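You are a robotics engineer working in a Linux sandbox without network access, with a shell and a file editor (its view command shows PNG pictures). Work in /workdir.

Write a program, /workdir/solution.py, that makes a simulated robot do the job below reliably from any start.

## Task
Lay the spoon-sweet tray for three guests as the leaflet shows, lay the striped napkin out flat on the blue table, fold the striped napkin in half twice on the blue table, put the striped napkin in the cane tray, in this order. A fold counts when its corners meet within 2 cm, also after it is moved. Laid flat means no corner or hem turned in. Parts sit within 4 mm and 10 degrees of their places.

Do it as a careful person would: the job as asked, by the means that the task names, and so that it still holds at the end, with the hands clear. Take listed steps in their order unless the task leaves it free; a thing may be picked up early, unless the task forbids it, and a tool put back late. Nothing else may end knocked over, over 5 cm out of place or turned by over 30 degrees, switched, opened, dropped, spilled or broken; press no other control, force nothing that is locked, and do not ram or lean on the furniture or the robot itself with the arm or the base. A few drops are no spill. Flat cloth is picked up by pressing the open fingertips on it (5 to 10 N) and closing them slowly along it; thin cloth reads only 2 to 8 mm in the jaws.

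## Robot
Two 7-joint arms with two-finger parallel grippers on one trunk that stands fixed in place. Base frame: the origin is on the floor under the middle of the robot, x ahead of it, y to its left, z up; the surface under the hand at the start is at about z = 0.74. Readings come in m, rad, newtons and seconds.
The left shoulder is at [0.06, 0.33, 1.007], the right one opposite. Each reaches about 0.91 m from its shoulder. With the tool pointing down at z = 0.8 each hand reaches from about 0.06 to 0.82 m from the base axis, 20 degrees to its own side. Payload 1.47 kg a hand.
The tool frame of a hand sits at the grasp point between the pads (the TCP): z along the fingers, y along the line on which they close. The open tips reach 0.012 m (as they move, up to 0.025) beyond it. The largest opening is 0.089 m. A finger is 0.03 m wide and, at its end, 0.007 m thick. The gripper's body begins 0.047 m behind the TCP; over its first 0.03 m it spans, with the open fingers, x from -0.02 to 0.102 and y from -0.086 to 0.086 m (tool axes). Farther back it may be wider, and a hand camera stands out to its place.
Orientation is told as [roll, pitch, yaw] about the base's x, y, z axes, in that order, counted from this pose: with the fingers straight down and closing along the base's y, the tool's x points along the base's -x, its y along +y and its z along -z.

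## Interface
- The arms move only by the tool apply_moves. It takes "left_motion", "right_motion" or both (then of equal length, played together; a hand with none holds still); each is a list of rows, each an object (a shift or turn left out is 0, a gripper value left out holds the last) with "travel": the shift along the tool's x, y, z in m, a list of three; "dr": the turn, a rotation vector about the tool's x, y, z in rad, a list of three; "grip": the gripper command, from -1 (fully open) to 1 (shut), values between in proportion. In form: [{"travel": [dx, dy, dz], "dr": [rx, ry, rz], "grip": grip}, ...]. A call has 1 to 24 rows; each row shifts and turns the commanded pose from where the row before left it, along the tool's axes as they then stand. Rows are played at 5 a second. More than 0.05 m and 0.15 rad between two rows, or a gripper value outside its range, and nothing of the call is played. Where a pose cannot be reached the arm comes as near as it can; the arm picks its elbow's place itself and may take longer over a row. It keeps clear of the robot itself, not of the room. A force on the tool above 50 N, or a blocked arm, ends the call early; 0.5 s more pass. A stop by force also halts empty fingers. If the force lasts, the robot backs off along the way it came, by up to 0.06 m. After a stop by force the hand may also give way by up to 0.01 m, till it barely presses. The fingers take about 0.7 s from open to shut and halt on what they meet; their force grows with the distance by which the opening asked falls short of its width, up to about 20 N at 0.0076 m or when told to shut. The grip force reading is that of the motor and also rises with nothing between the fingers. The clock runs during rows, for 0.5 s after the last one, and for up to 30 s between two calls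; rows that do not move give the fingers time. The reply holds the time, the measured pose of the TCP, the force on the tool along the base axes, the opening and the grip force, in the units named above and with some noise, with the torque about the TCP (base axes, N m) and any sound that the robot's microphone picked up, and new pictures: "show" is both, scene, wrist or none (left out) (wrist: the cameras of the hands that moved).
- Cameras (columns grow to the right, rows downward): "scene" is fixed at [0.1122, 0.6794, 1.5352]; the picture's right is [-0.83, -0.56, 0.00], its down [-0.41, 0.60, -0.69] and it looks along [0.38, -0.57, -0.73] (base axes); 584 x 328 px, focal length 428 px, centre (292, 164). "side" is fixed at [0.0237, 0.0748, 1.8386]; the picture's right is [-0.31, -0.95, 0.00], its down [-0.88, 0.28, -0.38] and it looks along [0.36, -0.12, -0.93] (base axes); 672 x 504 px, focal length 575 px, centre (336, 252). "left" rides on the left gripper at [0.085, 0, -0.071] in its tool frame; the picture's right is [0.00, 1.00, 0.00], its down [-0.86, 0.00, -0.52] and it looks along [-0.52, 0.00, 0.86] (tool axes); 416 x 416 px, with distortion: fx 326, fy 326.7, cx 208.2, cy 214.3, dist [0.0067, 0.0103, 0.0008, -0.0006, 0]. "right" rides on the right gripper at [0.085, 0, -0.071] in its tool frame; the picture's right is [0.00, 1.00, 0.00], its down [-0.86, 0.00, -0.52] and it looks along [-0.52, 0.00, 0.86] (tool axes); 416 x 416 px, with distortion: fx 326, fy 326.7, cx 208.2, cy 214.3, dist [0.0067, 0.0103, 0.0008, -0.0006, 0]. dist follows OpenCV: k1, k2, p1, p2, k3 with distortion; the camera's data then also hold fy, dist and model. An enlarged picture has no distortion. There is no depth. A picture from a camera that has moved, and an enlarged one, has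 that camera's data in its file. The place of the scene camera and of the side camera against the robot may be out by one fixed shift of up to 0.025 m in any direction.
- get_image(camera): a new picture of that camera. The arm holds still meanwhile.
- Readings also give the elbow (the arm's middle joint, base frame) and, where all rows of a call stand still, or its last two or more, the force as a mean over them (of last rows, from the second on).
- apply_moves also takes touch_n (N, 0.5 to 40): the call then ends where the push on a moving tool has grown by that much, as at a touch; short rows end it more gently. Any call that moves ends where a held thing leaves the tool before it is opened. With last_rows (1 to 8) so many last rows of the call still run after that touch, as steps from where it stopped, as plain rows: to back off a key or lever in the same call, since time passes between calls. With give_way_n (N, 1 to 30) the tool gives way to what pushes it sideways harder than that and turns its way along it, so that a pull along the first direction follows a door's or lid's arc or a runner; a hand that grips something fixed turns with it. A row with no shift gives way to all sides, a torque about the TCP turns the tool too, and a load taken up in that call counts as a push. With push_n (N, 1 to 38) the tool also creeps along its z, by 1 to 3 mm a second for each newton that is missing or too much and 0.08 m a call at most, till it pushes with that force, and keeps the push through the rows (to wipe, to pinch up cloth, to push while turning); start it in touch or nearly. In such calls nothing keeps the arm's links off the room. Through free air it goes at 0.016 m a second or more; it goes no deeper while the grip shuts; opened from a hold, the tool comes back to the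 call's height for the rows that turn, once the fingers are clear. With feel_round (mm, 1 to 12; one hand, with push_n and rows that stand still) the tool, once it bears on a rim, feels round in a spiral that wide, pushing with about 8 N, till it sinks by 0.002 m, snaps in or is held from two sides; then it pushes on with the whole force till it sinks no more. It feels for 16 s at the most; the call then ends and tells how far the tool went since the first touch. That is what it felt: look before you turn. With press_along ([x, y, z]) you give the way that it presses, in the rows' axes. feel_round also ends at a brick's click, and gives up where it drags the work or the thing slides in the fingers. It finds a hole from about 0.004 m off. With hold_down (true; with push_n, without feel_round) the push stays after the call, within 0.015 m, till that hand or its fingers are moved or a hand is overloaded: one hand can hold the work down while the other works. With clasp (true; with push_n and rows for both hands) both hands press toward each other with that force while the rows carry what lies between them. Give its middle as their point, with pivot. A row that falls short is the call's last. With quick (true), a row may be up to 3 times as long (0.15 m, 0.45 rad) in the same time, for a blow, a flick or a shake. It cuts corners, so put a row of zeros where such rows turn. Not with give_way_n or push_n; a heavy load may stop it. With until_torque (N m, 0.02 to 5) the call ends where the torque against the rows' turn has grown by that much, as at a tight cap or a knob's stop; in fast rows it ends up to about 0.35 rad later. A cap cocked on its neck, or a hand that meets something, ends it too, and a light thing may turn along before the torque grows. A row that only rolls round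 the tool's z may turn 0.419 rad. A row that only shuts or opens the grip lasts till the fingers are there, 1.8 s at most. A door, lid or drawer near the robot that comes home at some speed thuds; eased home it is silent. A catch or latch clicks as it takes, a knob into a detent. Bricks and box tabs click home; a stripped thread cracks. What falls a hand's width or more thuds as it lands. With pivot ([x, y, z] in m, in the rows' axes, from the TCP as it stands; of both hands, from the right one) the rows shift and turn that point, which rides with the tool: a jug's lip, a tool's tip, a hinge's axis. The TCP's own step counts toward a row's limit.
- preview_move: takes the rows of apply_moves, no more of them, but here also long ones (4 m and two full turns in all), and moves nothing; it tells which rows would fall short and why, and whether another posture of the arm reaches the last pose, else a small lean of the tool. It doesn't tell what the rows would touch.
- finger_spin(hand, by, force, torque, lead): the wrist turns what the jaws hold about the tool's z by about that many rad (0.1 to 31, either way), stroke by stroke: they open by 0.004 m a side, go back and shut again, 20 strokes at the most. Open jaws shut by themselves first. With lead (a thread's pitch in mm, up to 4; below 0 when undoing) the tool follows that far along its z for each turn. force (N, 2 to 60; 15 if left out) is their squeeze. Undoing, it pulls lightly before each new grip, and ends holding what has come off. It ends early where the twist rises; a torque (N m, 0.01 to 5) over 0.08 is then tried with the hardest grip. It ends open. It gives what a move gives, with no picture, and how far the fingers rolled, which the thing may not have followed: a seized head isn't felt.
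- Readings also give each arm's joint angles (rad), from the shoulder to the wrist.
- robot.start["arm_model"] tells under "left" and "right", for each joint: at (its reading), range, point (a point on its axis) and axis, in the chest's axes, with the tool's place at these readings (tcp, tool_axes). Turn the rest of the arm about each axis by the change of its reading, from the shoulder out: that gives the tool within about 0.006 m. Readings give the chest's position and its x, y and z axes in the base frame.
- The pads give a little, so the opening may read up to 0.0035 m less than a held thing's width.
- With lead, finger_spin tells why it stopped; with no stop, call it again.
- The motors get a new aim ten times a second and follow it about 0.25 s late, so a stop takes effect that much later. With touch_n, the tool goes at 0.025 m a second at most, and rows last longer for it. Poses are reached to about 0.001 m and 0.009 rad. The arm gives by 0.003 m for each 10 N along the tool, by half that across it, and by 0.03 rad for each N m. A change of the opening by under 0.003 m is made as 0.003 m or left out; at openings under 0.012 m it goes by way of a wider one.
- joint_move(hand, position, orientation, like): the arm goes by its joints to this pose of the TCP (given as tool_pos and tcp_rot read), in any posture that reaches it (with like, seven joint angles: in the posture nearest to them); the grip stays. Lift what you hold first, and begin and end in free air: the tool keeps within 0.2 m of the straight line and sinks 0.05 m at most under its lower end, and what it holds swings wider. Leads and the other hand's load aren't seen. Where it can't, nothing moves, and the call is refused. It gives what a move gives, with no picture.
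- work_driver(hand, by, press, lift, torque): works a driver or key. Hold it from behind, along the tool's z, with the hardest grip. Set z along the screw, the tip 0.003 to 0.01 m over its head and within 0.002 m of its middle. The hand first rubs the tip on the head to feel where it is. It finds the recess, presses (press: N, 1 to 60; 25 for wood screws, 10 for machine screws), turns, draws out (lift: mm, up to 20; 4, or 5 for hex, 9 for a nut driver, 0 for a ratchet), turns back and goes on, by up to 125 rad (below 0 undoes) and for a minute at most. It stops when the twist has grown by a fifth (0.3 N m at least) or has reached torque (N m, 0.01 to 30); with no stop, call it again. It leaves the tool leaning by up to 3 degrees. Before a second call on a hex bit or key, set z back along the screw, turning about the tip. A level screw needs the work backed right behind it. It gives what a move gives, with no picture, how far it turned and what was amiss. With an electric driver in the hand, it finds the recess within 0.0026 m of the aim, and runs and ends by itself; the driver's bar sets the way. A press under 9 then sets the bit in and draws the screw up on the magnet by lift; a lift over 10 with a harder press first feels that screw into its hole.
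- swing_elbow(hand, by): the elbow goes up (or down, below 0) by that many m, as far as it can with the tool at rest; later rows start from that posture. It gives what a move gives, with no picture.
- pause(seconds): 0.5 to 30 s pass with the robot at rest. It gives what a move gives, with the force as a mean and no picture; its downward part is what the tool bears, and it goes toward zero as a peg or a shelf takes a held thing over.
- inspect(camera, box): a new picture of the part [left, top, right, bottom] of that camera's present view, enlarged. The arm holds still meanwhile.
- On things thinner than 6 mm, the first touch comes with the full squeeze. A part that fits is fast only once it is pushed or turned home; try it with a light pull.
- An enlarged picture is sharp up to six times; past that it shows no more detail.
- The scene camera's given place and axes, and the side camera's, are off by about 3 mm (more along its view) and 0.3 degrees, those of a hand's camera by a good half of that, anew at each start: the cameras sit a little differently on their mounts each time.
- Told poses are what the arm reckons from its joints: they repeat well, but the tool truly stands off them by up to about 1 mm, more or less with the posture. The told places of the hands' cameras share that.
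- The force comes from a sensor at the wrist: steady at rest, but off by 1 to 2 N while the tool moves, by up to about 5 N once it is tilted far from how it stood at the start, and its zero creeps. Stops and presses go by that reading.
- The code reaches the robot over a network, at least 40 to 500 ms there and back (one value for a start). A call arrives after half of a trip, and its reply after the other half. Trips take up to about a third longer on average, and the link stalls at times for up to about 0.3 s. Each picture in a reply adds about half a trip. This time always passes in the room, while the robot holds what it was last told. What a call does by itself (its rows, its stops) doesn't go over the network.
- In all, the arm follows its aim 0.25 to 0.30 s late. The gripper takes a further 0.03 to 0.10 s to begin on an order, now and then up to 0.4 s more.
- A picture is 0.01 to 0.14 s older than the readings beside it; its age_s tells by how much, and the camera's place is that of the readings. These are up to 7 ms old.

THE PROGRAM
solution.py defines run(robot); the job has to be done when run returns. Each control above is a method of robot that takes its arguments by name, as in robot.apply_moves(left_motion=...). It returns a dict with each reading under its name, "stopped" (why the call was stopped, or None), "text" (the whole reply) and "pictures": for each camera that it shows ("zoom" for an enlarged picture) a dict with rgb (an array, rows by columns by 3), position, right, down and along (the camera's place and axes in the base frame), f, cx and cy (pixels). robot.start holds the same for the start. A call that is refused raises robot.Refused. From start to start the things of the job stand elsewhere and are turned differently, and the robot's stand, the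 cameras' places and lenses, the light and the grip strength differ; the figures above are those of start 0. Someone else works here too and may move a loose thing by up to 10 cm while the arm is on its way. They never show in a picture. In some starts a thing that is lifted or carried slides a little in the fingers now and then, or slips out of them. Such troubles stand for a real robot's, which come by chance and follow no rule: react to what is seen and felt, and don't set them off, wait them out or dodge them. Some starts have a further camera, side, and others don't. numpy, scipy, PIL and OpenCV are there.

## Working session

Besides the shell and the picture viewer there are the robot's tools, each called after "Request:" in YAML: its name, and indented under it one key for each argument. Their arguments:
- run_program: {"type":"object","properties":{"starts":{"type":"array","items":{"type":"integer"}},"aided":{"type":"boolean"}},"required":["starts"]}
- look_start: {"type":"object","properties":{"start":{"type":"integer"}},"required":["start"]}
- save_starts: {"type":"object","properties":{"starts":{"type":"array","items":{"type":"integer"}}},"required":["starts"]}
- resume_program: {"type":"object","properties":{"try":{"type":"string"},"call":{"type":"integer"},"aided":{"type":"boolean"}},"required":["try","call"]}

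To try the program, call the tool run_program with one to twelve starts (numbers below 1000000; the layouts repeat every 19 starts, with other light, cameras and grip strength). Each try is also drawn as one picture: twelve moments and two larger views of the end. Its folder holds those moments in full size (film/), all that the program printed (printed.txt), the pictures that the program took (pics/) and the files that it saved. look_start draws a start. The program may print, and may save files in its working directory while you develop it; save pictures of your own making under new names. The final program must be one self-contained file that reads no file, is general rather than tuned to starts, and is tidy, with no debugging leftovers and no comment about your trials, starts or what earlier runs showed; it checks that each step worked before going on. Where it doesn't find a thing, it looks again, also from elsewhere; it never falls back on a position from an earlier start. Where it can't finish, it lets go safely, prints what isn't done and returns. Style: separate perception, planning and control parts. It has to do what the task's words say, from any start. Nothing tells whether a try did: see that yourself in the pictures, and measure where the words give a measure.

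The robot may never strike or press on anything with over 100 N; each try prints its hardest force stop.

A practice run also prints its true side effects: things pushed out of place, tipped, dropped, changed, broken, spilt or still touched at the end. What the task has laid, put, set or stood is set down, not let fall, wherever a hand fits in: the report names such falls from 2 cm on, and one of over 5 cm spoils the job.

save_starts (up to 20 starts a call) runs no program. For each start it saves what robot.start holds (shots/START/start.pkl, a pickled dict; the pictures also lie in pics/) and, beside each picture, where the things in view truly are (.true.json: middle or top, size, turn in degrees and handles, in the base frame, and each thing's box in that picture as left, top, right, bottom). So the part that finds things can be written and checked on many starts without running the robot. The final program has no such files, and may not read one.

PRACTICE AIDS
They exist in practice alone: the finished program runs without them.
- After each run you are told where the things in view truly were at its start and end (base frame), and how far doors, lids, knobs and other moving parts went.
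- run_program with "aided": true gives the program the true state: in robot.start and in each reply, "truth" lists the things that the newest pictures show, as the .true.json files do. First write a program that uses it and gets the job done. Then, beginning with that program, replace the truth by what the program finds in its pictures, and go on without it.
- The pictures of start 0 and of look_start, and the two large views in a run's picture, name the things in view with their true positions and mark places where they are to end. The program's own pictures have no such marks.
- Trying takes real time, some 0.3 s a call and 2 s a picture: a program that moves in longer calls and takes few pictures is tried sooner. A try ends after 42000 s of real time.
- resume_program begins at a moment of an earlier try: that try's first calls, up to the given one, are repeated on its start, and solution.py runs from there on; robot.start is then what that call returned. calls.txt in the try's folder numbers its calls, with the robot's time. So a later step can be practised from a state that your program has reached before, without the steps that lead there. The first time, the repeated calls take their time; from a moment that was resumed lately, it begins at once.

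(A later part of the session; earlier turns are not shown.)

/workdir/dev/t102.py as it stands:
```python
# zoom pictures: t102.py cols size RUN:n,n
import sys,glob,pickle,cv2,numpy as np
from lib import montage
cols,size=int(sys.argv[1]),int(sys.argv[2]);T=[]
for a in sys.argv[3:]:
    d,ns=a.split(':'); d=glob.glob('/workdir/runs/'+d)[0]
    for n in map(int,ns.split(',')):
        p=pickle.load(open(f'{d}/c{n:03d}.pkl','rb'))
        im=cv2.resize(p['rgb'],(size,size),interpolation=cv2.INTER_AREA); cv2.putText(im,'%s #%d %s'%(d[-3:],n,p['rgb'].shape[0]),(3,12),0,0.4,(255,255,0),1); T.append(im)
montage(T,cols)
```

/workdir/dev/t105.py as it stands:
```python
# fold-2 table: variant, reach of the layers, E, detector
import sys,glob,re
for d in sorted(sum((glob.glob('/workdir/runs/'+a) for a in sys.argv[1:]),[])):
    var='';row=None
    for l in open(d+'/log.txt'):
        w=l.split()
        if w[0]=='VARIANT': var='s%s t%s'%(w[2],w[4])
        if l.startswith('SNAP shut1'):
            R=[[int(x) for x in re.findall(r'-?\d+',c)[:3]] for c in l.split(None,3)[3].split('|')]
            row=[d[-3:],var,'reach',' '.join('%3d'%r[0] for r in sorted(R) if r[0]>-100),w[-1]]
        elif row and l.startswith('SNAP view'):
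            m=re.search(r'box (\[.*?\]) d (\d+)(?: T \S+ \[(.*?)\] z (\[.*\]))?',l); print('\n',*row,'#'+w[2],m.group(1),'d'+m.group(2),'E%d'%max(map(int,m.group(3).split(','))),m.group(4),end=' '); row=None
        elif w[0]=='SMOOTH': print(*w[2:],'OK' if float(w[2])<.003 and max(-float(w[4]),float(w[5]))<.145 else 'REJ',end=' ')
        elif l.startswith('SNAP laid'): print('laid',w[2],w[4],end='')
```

```bash
cd /workdir/dev; for f in ../runs/076*/log.txt; do sed -i '/^\s*$/d' $f; done; python3 t105.py '076*' | sort -k2,3;  OMP_NUM_THREADS=1 python3 s.py '076*' | sed -E 's/\[[0-9]+:([0-9]+x[0-9]+) d([0-9]+) (e[0-9,]+|E[0-9]+)\]/[\3]/g; s/TRAY-DONE#[0-9]+//; s/ALL-DONE#[0-9]+//g; s/> <#[0-9]+ again>/AGAIN/g' | tr -d '\n' | sed -E 's/([0-9]{3} L[0-9]+)/\n\1/g; s/  +/ /g' | tail -10 | cut -c1-620; grep -E "^FORKS" ../runs/076_start357/log.txt | tail -3
```

```text
 330 s0 t0 reach   5   7 w1.9 #253 [144 144] d10 E12 [11 10  5  1] 0.0000 shade -0.05 0.04 OK 
 331 s0 t0 reach   8  21 w2.4 #583 [145 146] d7 E17 [ 2 10  5  4] 0.0000 shade -0.10 0.10 OK laid True E17
 331 s0 t0 reach  14  23 w2.0 #458 [141 143] d4 E9 [12 10  8 12] 0.0000 shade -0.03 0.07 OK 
 331 s0 t0 reach  16  23 w2.4 #242 [146 147] d15 E17 [2 1 8 1] 0.0002 shade -0.04 0.06 OK 
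 331 s0 t0 reach  20  22 w2.4 #144 [143 145] d6 E18 [1 1 1 1] 0.0838 shade -0.01 0.10 REJ 
 372 s0 t0 reach  20  24 w2.0 #188 [143 145] d2 E28 [19 26  1  2] 0.0776 shade -0.20 0.02 REJ 
 343 s0 t1 reach  -2  15 w2.1 #735 [141 146] d3 E18 [ 8  4  3 16] 0.0000 shade -0.05 0.05 OK laid True E21
 343 s0 t1 reach  -3  20 w2.1 #402 [144 145] d2 E25 [14 17  1  7] 0.0011 shade -0.28 0.03 REJ 
 343 s0 t1 reach  15  20 w2.1 #590 [142 144] d2 E18 [ 1 18 17 11] 0.0020 shade -0.22 0.05 REJ 
 358 s0 t1 reach  13  20 w2.0 #506 [144 144] d2 E12 [ 1 10 12  9] 0.0012 shade -0.07 0.08 OK laid True E11
 358 s0 t1 reach  14  19 w2.0 #146 [143 145] d3 E15 [7 0 2 2] 0.0000 shade -0.01 0.08 OK 
 371 s0 t1 reach  10  12 w2.4 #254 [141 145] d15 E11 [11  1  4  4] 0.0000 shade -0.08 0.07 OK 
 371 s0 t1 reach  15  19 w2.0 #507 [142 144] d9 E20 [14 15 21  1] 0.0000 shade -0.12 0.02 OK laid True E18
 323 s1 t0 reach  16  23 w2.0 #188 [142 144] d4 E9 [3 8 1 2] 0.0007 shade -0.04 0.03 OK 
 341 s1 t0 reach  15  19 w2.0 #666 [144 144] d9 E15 [13  2 10 10] 0.0003 shade -0.07 0.01 OK laid True E16
 341 s1 t0 reach  20  24 w2.0 #340 [144 145] d7 E15 [2 1 8 1] 0.1112 shade -0.01 0.09 REJ 
 370 s1 t0 reach   1  25 w2.6 #266 [142 143] d4 E23 [ 8 15  1  5] 0.0001 shade -0.20 0.02 REJ 
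 370 s1 t0 reach  19  22 w1.9 #459 [142 145] d9 E10 [3 2 1 4] 0.0000 shade -0.09 0.04 OK laid True E13
 335 s1 t1 reach  12  20 w1.9 #478 [145 154] d9 E22 [ 2  3 18  1] 0.0019 shade -0.11 0.04 OK laid True E16
 335 s1 t1 reach  17  18 w1.9 #373 [145 145] d4 E8 [2 2 8 1] 0.0016 shade -0.00 0.07 OK 
 335 s1 t1 reach  17  23 w1.9 #260 [141 147] d5 E11 [2 3 4 7] 0.0000 shade -0.04 0.04 OK 
 335 s1 t1 reach  20  21 w1.9 #132 [144 146] d6 E9 [1 2 3 1] 0.0003 shade -0.00 0.06 OK 
 345 s1 t1 reach  18  25 w2.2 #220 [145 146] d6 E16 [8 4 1 7] 0.0000 shade -0.00 0.10 OK 
 357 s1 t1 reach  14  25 w2.5 #414 [141 144] d3 E17 [ 1  2  7 16] 0.0000 shade -0.18 0.08 REJ 
 357 s1 t1 reach  18  21 w2.0 #644 [141 145] d4 E12 [ 9 11 12  1] 0.0012 shade -0.04 0.06 OK laid True E11
331 L8 @0m .34 t .47 S .93 S 1.03(d9) w 1.04(d6) FOLD#105@13m [e7,7] > [e7,7] sc2.4 [E18] > [E28] t .39 S .95(d13) S 1.04(d6) FOLD#203@28m [e4,11] > [e3,12] sc2.4 [E17] @33m AGAIN .28 t .42 S .79 S .96(d13) S 1.01(d23) w 1.01(d21) FLIP .63 S .98(d15) S 1.02(d22) w 1.03(d10) w 1.03(d7) w 1.03(d7) S 1.05(d5) FOLD#419@50m [e5,5] > [e4,7] sc2.0 [E9] @54m AGAIN .27 t .34 S .49 S .91 S 1.03(d5) FOLD#535@64m [e5,9] > [e6,18] > [e5,18] sc2.4 [E17] > [E17] [E17] sc3.2 STOW34 laid True 621 E17 NAPKIN-DONE#632@74m <#634 Traceback (most recent call last):>
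335 L12 @0m .35 t .45 S .96(d16) S 1.04(d5) FOLD#95@12m [e3,5] > [e5,5] sc1.9 [E9] @20m AGAIN .28 t .49 S .62 S .94(d9) S 1.04(d3) FOLD#209@31m [e3,8] > [e3,11] > [e3,10] sc1.9 [E11] @37m AGAIN .27 t .68 S .69 S .92 S 1.03(d6) FOLD#336@46m [e3,7] > [e4,12] sc1.9 [E8] @50m AGAIN .28 t .48 S .91 > .75 S .99(d4) FOLD#442@57m [e1,8] > [e1,10] sc1.9 [E22] > [E25] sc3.7 STOW35 laid True 503 E16 NAPKIN-DONE#514@66m <#515 Traceback (most recent call last):>
341 L18 @12m .33 t .46 S .93 S 1.04(d7) FOLD#304@21m [e7,7] > [e7,16] sc2.0 [E15] > [E15] t .50 t .37 > .36 S .53 S .50 > .51 S .89 S .94(d7) S 1.00(d4) S .96(d7) S .99(d6) S .95(d7) S 1.01(d6) S .96(d7) S .99(d7) S .95(d10) S 1.02(d6) FOLD#630@57m [e7,15] > [e12,15] sc2.0 [E15] > [E16] [E16] sc3.3 STOW82 laid True 705 E16 NAPKIN-DONE#707@66m
343 L1 @13m .33 t .36 S .37 S .62 S 1.02(d10) w 1.02(d4) FOLD#364@29m [e4,21] > [e12,21] sc2.1 [E25] > [E24] t .55 S .78 S .96(d11) S 1.01(d11) w 1.03(d10) S 1.05(d12) w 1.04(d12) FLIP .63 S 1.03(d11) w 1.04(d6) FOLD#552@48m [e2,20] > [e5,19] sc2.1 [E18] > [E19] t .48 S .70 S 1.01(d6) S .96(d5) S 1.01(d9) w 1.02(d7) w 1.02(d4) FOLD#698@64m [e3,5] > [e4,11] sc2.1 [E18] > [E19] > [E19] [E19] sc3.5 STOW38 laid True 784 E21 NAPKIN-DONE#786@74m
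345 L3 @1m .33 t .45 S .68 S 1.02(d8) w 1.02(d10) S 1.02(d9) w 1.02(d9) w 1.02(d9) FLIP .62 S 1.04(d9) w 1.04(d4) FOLD#183@27m [e6,13] > [e5,13] sc2.2 [E16] @31m AGAIN .28 t .36 S .39 <#275 the jaws missed it> .40 S .45 t .38 S .28 t .34 S .40 S .80 S .75 > .72 S .84 S .85 S .83 S .91 > .83 S <#515 TROUBLE time>
357 L15 @11m .33 t .45 S .73 S .34 S .57 S .89 S .95(d9) S 1.02(d10) w 1.02(d4) FOLD#378@31m [e2,7] > [e1,7] sc2.5 [E17] > [E16] t .35 > .36 S .51 S .47 > .46 t .49 S .51 t .51 S .78 S .93 S .99(d13) w 1.02(d7) w 1.02(d4) FOLD#608@56m [e3,10] > [e3,10] sc2.0 [E12] > [E17] [E17] sc3.5 STOW68 laid True 682 E11 NAPKIN-DONE#693@65m
358 L16 @0m .34 t .43 S .64 S 1.01(d9) w 1.01(d6) FOLD#109@14m [e5,9] > [e9,9] sc2.0 [E15] @21m AGAIN .27 t .48 <#181 the jaws missed it> .48 <#195 the jaws missed it> .48 > .48 t .36 t .32 t .37 S .28 t .29 t .33 S .65 S .87 S .94(d19) S .95(d20) S 1.00(d20) w 1.00(d11) w 1.00(d10) S 1.03(d12) w 1.02(d11) FLIP .63 S 1.04(d11) w 1.05(d8) w 1.04(d6) FOLD#469@59m [e6,15] > [e6,14] sc2.0 [E12] > [E20] sc3.3 STOW47 laid True 531 E11 NAPKIN-DONE#542@68m <#543 Traceback (most recent call last):>
370 L9 @1m .33 t .36 S .49 S .96(d25) w .98(d30) FLIP .62 S 1.00(d24) w 1.01(d10) w 1.01(d6) S .96(d9) S .95(d8) S 1.01(d13) w 1.03(d4) FOLD#227@32m [e7,18] > [e17,17] sc2.6 [E23] > [E23] t .42 S .51 S .85 S .90 > <#349 it was moved> .90 S .98(d33) w .98(d34) FLIP .62 S 1.04(d8) w 1.05(d5) FOLD#420@53m [e1,11] > [e1,11] sc1.9 [E10] > [E13] sc3.2 STOW32 laid True 484 E13 NAPKIN-DONE#495@64m <#496 Traceback (most recent call last):>
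371 L10 @0m .34 t .38 S .47 S .81 > .62 S .95(d20) w .97(d14) w .98(d13) w .98(d13) w .98(d14) FLIP .63 S 1.04(d11) w 1.04(d6) FOLD#207@28m [e2,15] > [e2,17] > [e2,17] sc2.4 [E11] @33m AGAIN .27 t .23 t .24 t .25 t .19 t .39 S .67 S .98(d15) w .98(d14) FLIP .61 S 1.03(d20) w 1.03(d11) w 1.03(d7) w 1.03(d7) S 1.04(d7) w 1.04(d6) FOLD#457@57m [e10,11] > [e12,15] > [e13,15] sc2.0 [E20] > [E31] sc4.0 STOW66 laid True 533 E18 NAPKIN-DONE#544@68m <#546 Traceback (most recent call last):>
372 L11 @0m .37 t .44 S .83 > .73 S .81 S 1.01(d11) w 1.02(d10) w 1.02(d5) FOLD#147@20m [e5,10] > [e5,10] sc2.0 [E28] > [E27] t <#207 the jaws missed it> .27 t .31 t .31 t .33 > .34 S .30 t .22 t .34 t .40 S .49 S .47 S .40 > .40 S .46 t .45 <#426 the jaws missed it> .45 > .47 S .59 S .85 S .85 S <#525 TROUBLE time>
FORKS forced [0.659 0.056] ['x-1 y-2.9 yaw0 tilt2', 'x-28 y-0.8 yaw0 tilt5', 'x26 y-0.9 yaw0 tilt5']
FORKS end [0.66  0.056] ['x-24 y-2.7 yaw0 tilt2', 'x0 y-2.9 yaw0 tilt2', 'x23 y-2.1 yaw0 tilt1']
FORKS end [0.66  0.056] ['x-1 y-2.9 yaw0 tilt2', 'x-24 y-2.7 yaw0 tilt2', 'x23 y-2.1 yaw0 tilt2']
```

```bash
cd /workdir/dev; OMP_NUM_THREADS=1 python3 t91.py '076*3[347][135]' 2>&1 | awk '/^3/{name=$1; next} {print name, $0}' | grep -E "^(343 +7|371 +(4[7-9]|5)|335 +(4[5-9]|5)|331 +(5[5-9]|6))"; OMP_NUM_THREADS=1 python3 t102.py 4 340 '076*343:736' '076*371:508' '076*335:479' '076*331:584' '076*343:784' '076*331:243' '076*372:189' "076*357:$(grep 'pic' ../runs/076_start357/log.txt | grep straighten_forks | tail -3 | head -1 | awk '{print substr($1,2)}')"; grep -E "pic.*straighten|^LEAN" ../runs/076_start357/log.txt | tail -16 | sed -E 's/array//; s/np.float64//' | cut -c1-60 | paste - - - - | sed -E 's/([0-9]\.[0-9])[0-9]+/\1/g'
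```

```text
331    553    5  -6   3|   -0  -7   4|    5 -10   9|   -2  -4   8| 
331    563    3  -6   3|   -2  -7   4|    2  -7  -2|  -10  -5 -16| 
331    572    3  -5   3|   -2  -7   4|    2  -8   2|   -8  -4 -13| 
331    583    0   0   2|   -3   0   4|   11  -7   5|   -4  -1  10| E17
331    594    0   0  -3|   -3   1   3|   11  -7   3|   -5  -2   9| E17
331    607    0   0  -3|   -3   1   3|   11  -7   3|   -5  -2   9| E17
331    621    0   0   9|   -4  -2  10|    6  -8  14|  -10  -3  15| E17
335    458    1  -4   1|    1  -5   2|   -2  -5   8|    1  -3   1| 
335    468    0  -4   1|   -0  -5   2|   -4  -5   5|   -2  -3  -4| 
335    478    0   0   1|    1  -0   2|    0   5   3|   -8  11  18| E22
335    489    0   0  -4|    0   0  -2|   -1   6  -1|  -10  13  15| E25
335    503    0   0   6|    1  -3   7|   -1  -1   7|   -9   5  17| E16
343    714    0  -7   7|    0  -4   7|    2  -4   6|    3  -6   1| 
343    724    0  -8   7|   -0  -4   7|   -3  -2 -10|   -7 -10 -17| 
343    735    0   0   4|   -0   1   3|    1   4   8|  -12  -4  16| E18
343    746    0   0  -5|   -1   1  -5|    0   4   0|  -11  -3  11| E19
343    757    0   0   2|   -0   1   1|    0   4   6|  -12  -4  15| E19
343    770    0   0   2|   -0   1   1|    0   4   6|  -12  -4  15| E19
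343    784    0   0   8|   -2   1   7|   -1   4  13|  -15  -6  21| E21
371    474   -5  -8   1|    2  -3   8|    0  -6  10|    4  -6   1| 
371    487   -9  -7   1|   -1  -3   8|   -3  -4   4|   -2  -7 -11| 
371    496   -9  -7   0|   -0  -3   8|   -1  -4   7|   -0  -6  -8| 
371    507    0   0   1|    6   2  14|    1   2  15|   -3   1  21| E20
371    519    0   0 -14|   16  11  -1|   11   9   2|    8  10  14| E31
371    533    0   0   6|   14  11  12|    9   8  13|    4   7  19| E18
  #227 pic right look<straighten_forks<_straight2	LEAN -0.0 [(([ 1.5, -3.5 ]), (0.8))]	LEAN 0.0 [(([ 1.2, -3.9]), (0.8))]	LEAN 0.0 [(([ 0.7 , -2.8]), (0.8))]
  #695 pic right look<straighten_forks<_straight2 [[0.4,-0	LEAN -0.0 [(([ 1.3, -3.4]), (0.7))]	LEAN 0.0 [(([ 8.6, -8.6]), (0.9))]	LEAN 0.0 [(([ 0.3 , -0.9]), (0.8))]
  #718 pic right look<straighten_forks<_straight2 [[0.4,-0	LEAN -0.0 [(([ 1.4 , -3.0]), (0.7))]	LEAN 0.0 [(([ 0.3, -3.9]), (0.8))]	LEAN 0.0 [(([ 0.3, -8.0]), (0.8))]
  #737 pic right look<straighten_forks<_straight2 [[0.4,-0	LEAN -0.0 [(([ 1.4, -3.1]), (0.7))]	LEAN 0.0 [(([ 0.4, -4.0]), (0.8))]	LEAN 0.0 [(([ 0.4, -3.3]), (0.9))]
```

View /workdir/v/a.png

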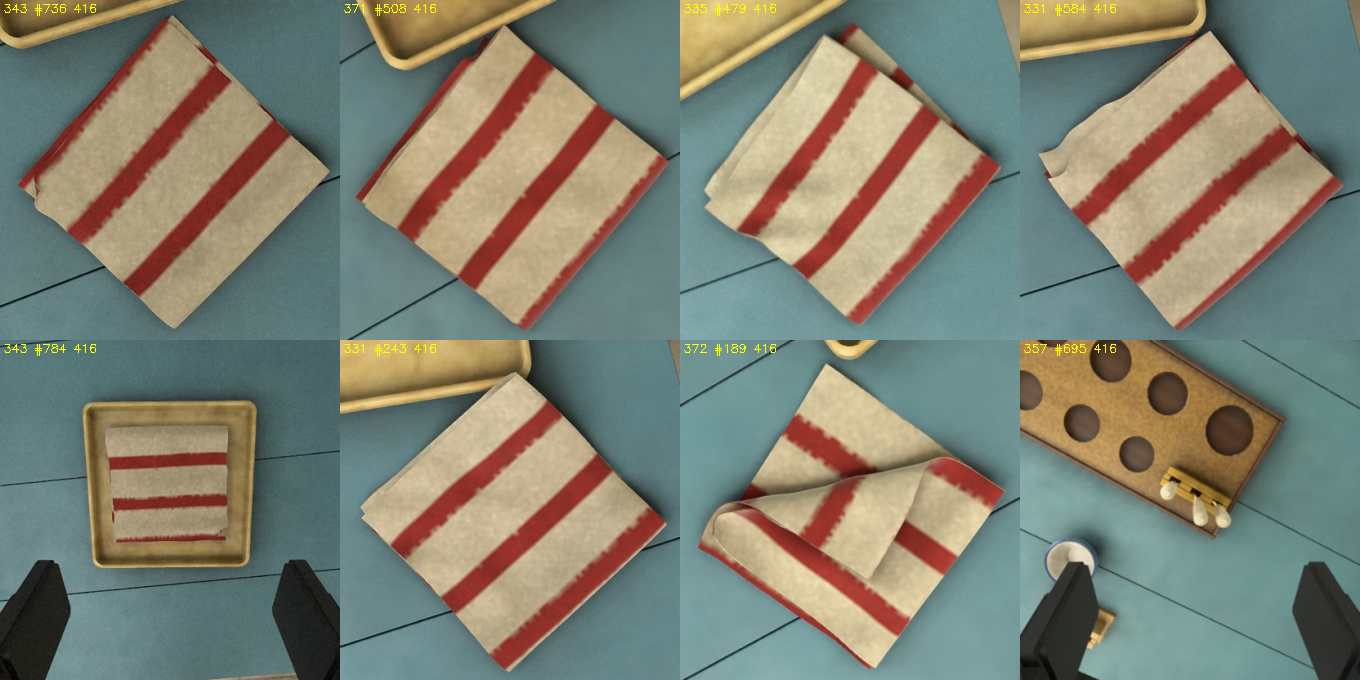

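```bash
cd /workdir/dev; ls; wc -l p*.py; cat build.py; cat xv.py
```

```text
_var.py
base.py
best.pk
build.py
cam.py
cl.py
corn.pk
cs.sh
debug.py
e1.py
e2.py
e3.py
e4.py
ed.py
f.sh
flat.pk
layouts.pk
lib.py
m1.py
m2.py
m3.py
m4.py
m5.py
m6.py
m7.py
m8.py
maps.py
mk.sh
mk2.py
mock.py
mont.py
moves.py
n1.py
n2.py
n3.py
old
ortho.py
p1_geometry.py
p2_perception.py
p2b_napkin.py
p3_planning.py
p3b_napkin.py
p4_control.py
p5_tray.py
p6_napkin.py
p9_run.py
pk.py
raw.py
s.py
snaps.py
state_157.pk
state_220.pk
state_221.pk
state_271.pk
state_p304.pk
sum.sh
t1.py
t10.py
t100.py
t101.py
t102.py
t103.py
t104.py
t105.py
t11.py
t12.py
t13.py
t14.py
t15.py
t16.py
t17.py
t18.py
t19.py
t2.py
t20.py
t21.py
t22.py
t22b.py
t23.py
t24.py
t25.py
t26.py
t27.py
t28.py
t29.py
t3.py
t30.py
t31.py
t32.py
t33.py
t34.py
t35.py
t36.py
t37.py
t38.py
t39.py
t4.py
t40.py
t41.py
t42.py
t43.py
t44.py
t45.py
t46.py
t47.py
t48.py
t49.py
t5.py
t50.py
t51.py
t52.py
t6.py
t60.py
t61.py
t62.py
t63.py
t64.py
t65.py
t66.py
t67.py
t68.py
t69.py
t7.py
t70.py
t71.py
t72.py
t73.py
t74.py
t75.py
t76.py
t77.py
t78.py
t79.py
t8.py
t80.py
t81.py
t82.py
t83.py
t84.py
t85.py
t86.py
t87.py
t88.out
t88.py
t89.py
t9.py
t90.py
t91.py
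t92.py
t93.py
t94.py
t95.py
t96.py
t97.py
t98.py
t99.py
tickets
tines.pk
x_measure.py
x_survey.py
xa.py
xb.py
xc.py
xd.py
xe.py
xf.py
xg.py
xh.py
xj.py
xk.py
xl.py
xlib.py
xlib2.py
xloop.py
xn.py
xp.py
xr.py
xr2.py
xs.py
xs2.py
xt.py
xv.py
xw.py
   168 p1_geometry.py
   533 p2_perception.py
   208 p2b_napkin.py
   183 p3_planning.py
   542 p3b_napkin.py
   239 p4_control.py
   378 p5_tray.py
   389 p6_napkin.py
    15 p9_run.py
     7 pk.py
  2662 total
import sys,glob,re
args=sys.argv[1:]
src=''.join(open(f).read() for f in sorted(glob.glob('/workdir/dev/p[0-9]*.py'),key=lambda f:f.replace('_','0')))
if 'final' in args:
    src=re.sub(r'(?m)^\s*note\(.*\)\n','',src)
else:
    for a in args: src+='\n'+open(a).read()
    src+=open('/workdir/dev/debug.py').read()
open('/workdir/solution.py','w').write(src)
compile(src,'solution.py','exec')
# whole-job testbed with truth logging (works unaided too)
def truth_of(robot, name): return [t for t in robot.truth or [] if t['name'] == name and 'centre' in t]
AIDED = lambda r: bool(r.start.get('truth'))
def forks(self, tag):
    r = self.arms.robot
    if not AIDED(r): return
    r.get_image(camera='scene'); tr = truth_of(r, 'serving tray')
    if not tr: return note('FORKS', tag, 'unseen')
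    T = Thing(TRAY, np.array(tr[0]['centre'][:2]), np.radians(tr[0]['yaw']))
    note('FORKS', tag, T.xy, sorted(('x%.0f y%.1f yaw%.0f tilt%d' % (*(1000 * (T.inward(t['centre']) - RACK_AT)), wrap(t['yaw'] - tr[0]['yaw'], 180), t['tilt'])) for t in truth_of(r, 'sweet fork') if T.gap(t['centre']) < 0 and t['centre'][2] < 0.815))
def tell(F, tag, fresh=True):
    r = F.arms.robot
    if not AIDED(r): return
    if fresh: r.get_image(camera='right')
    t = [t for t in r.truth or [] if t['name'] == 'striped napkin']
    if not t: return note('SNAP', tag, r.n, 'unseen')
    C = np.array(t[0]['own_corners']); p = F.arms.pose('right'); w = F.arms.opening('right'); D = (C - p.p) @ p.R - (0, w / 2, tip_length(w))
    note('SNAP', tag, r.n, '|'.join('%4.0f %4.0f %4.0f' % tuple(-1000 * d[::-1]) for d in D) if fresh else '', 'E%.0f' % (1000 * max(dist(u, v) for u in C for v in C)), 'w%.1f' % (1000 * w))
_wuf, _view, _lay, _stowed = NapkinFolder.work_upper_finger, NapkinFolder.view, NapkinFolder.lay_in_basket, lies_stowed
def _w(self, opening, rows):
    _wuf(self, opening, rows)
    if not opening: tell(self, 'shut%d' % len(self.spines))
def _timed_view(self):
    if _time.time() - _T0 > LIMIT + 600 * bool(self.spines): raise Trouble('time')
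    return _view(self)
_F = []
def lies_stowed(view, scene):
    ok = _stowed(view, scene); tell(_F[0], 'laid %s' % ok, False); return ok
NapkinFolder.work_upper_finger, NapkinFolder.view = _w, _timed_view
_tidy, _straight = NapkinFolder.tidy_away, TrayLayer.straighten_forks
def _tidy2(self):
    _F.append(self); r = self.arms.robot; note('TRAY DONE', r.n, 'edge', near_edge(self.scene.table, -0.2)); r.tag = 'cloth'
    try: _tidy(self); note('NAPKIN DONE', _time.time() - _T0)
    except Trouble as t: note('TROUBLE', t); raise
def _straight2(self):
    _straight(self); forks(self, 'end')
NapkinFolder.tidy_away, TrayLayer.straighten_forks = _tidy2, _straight2
```

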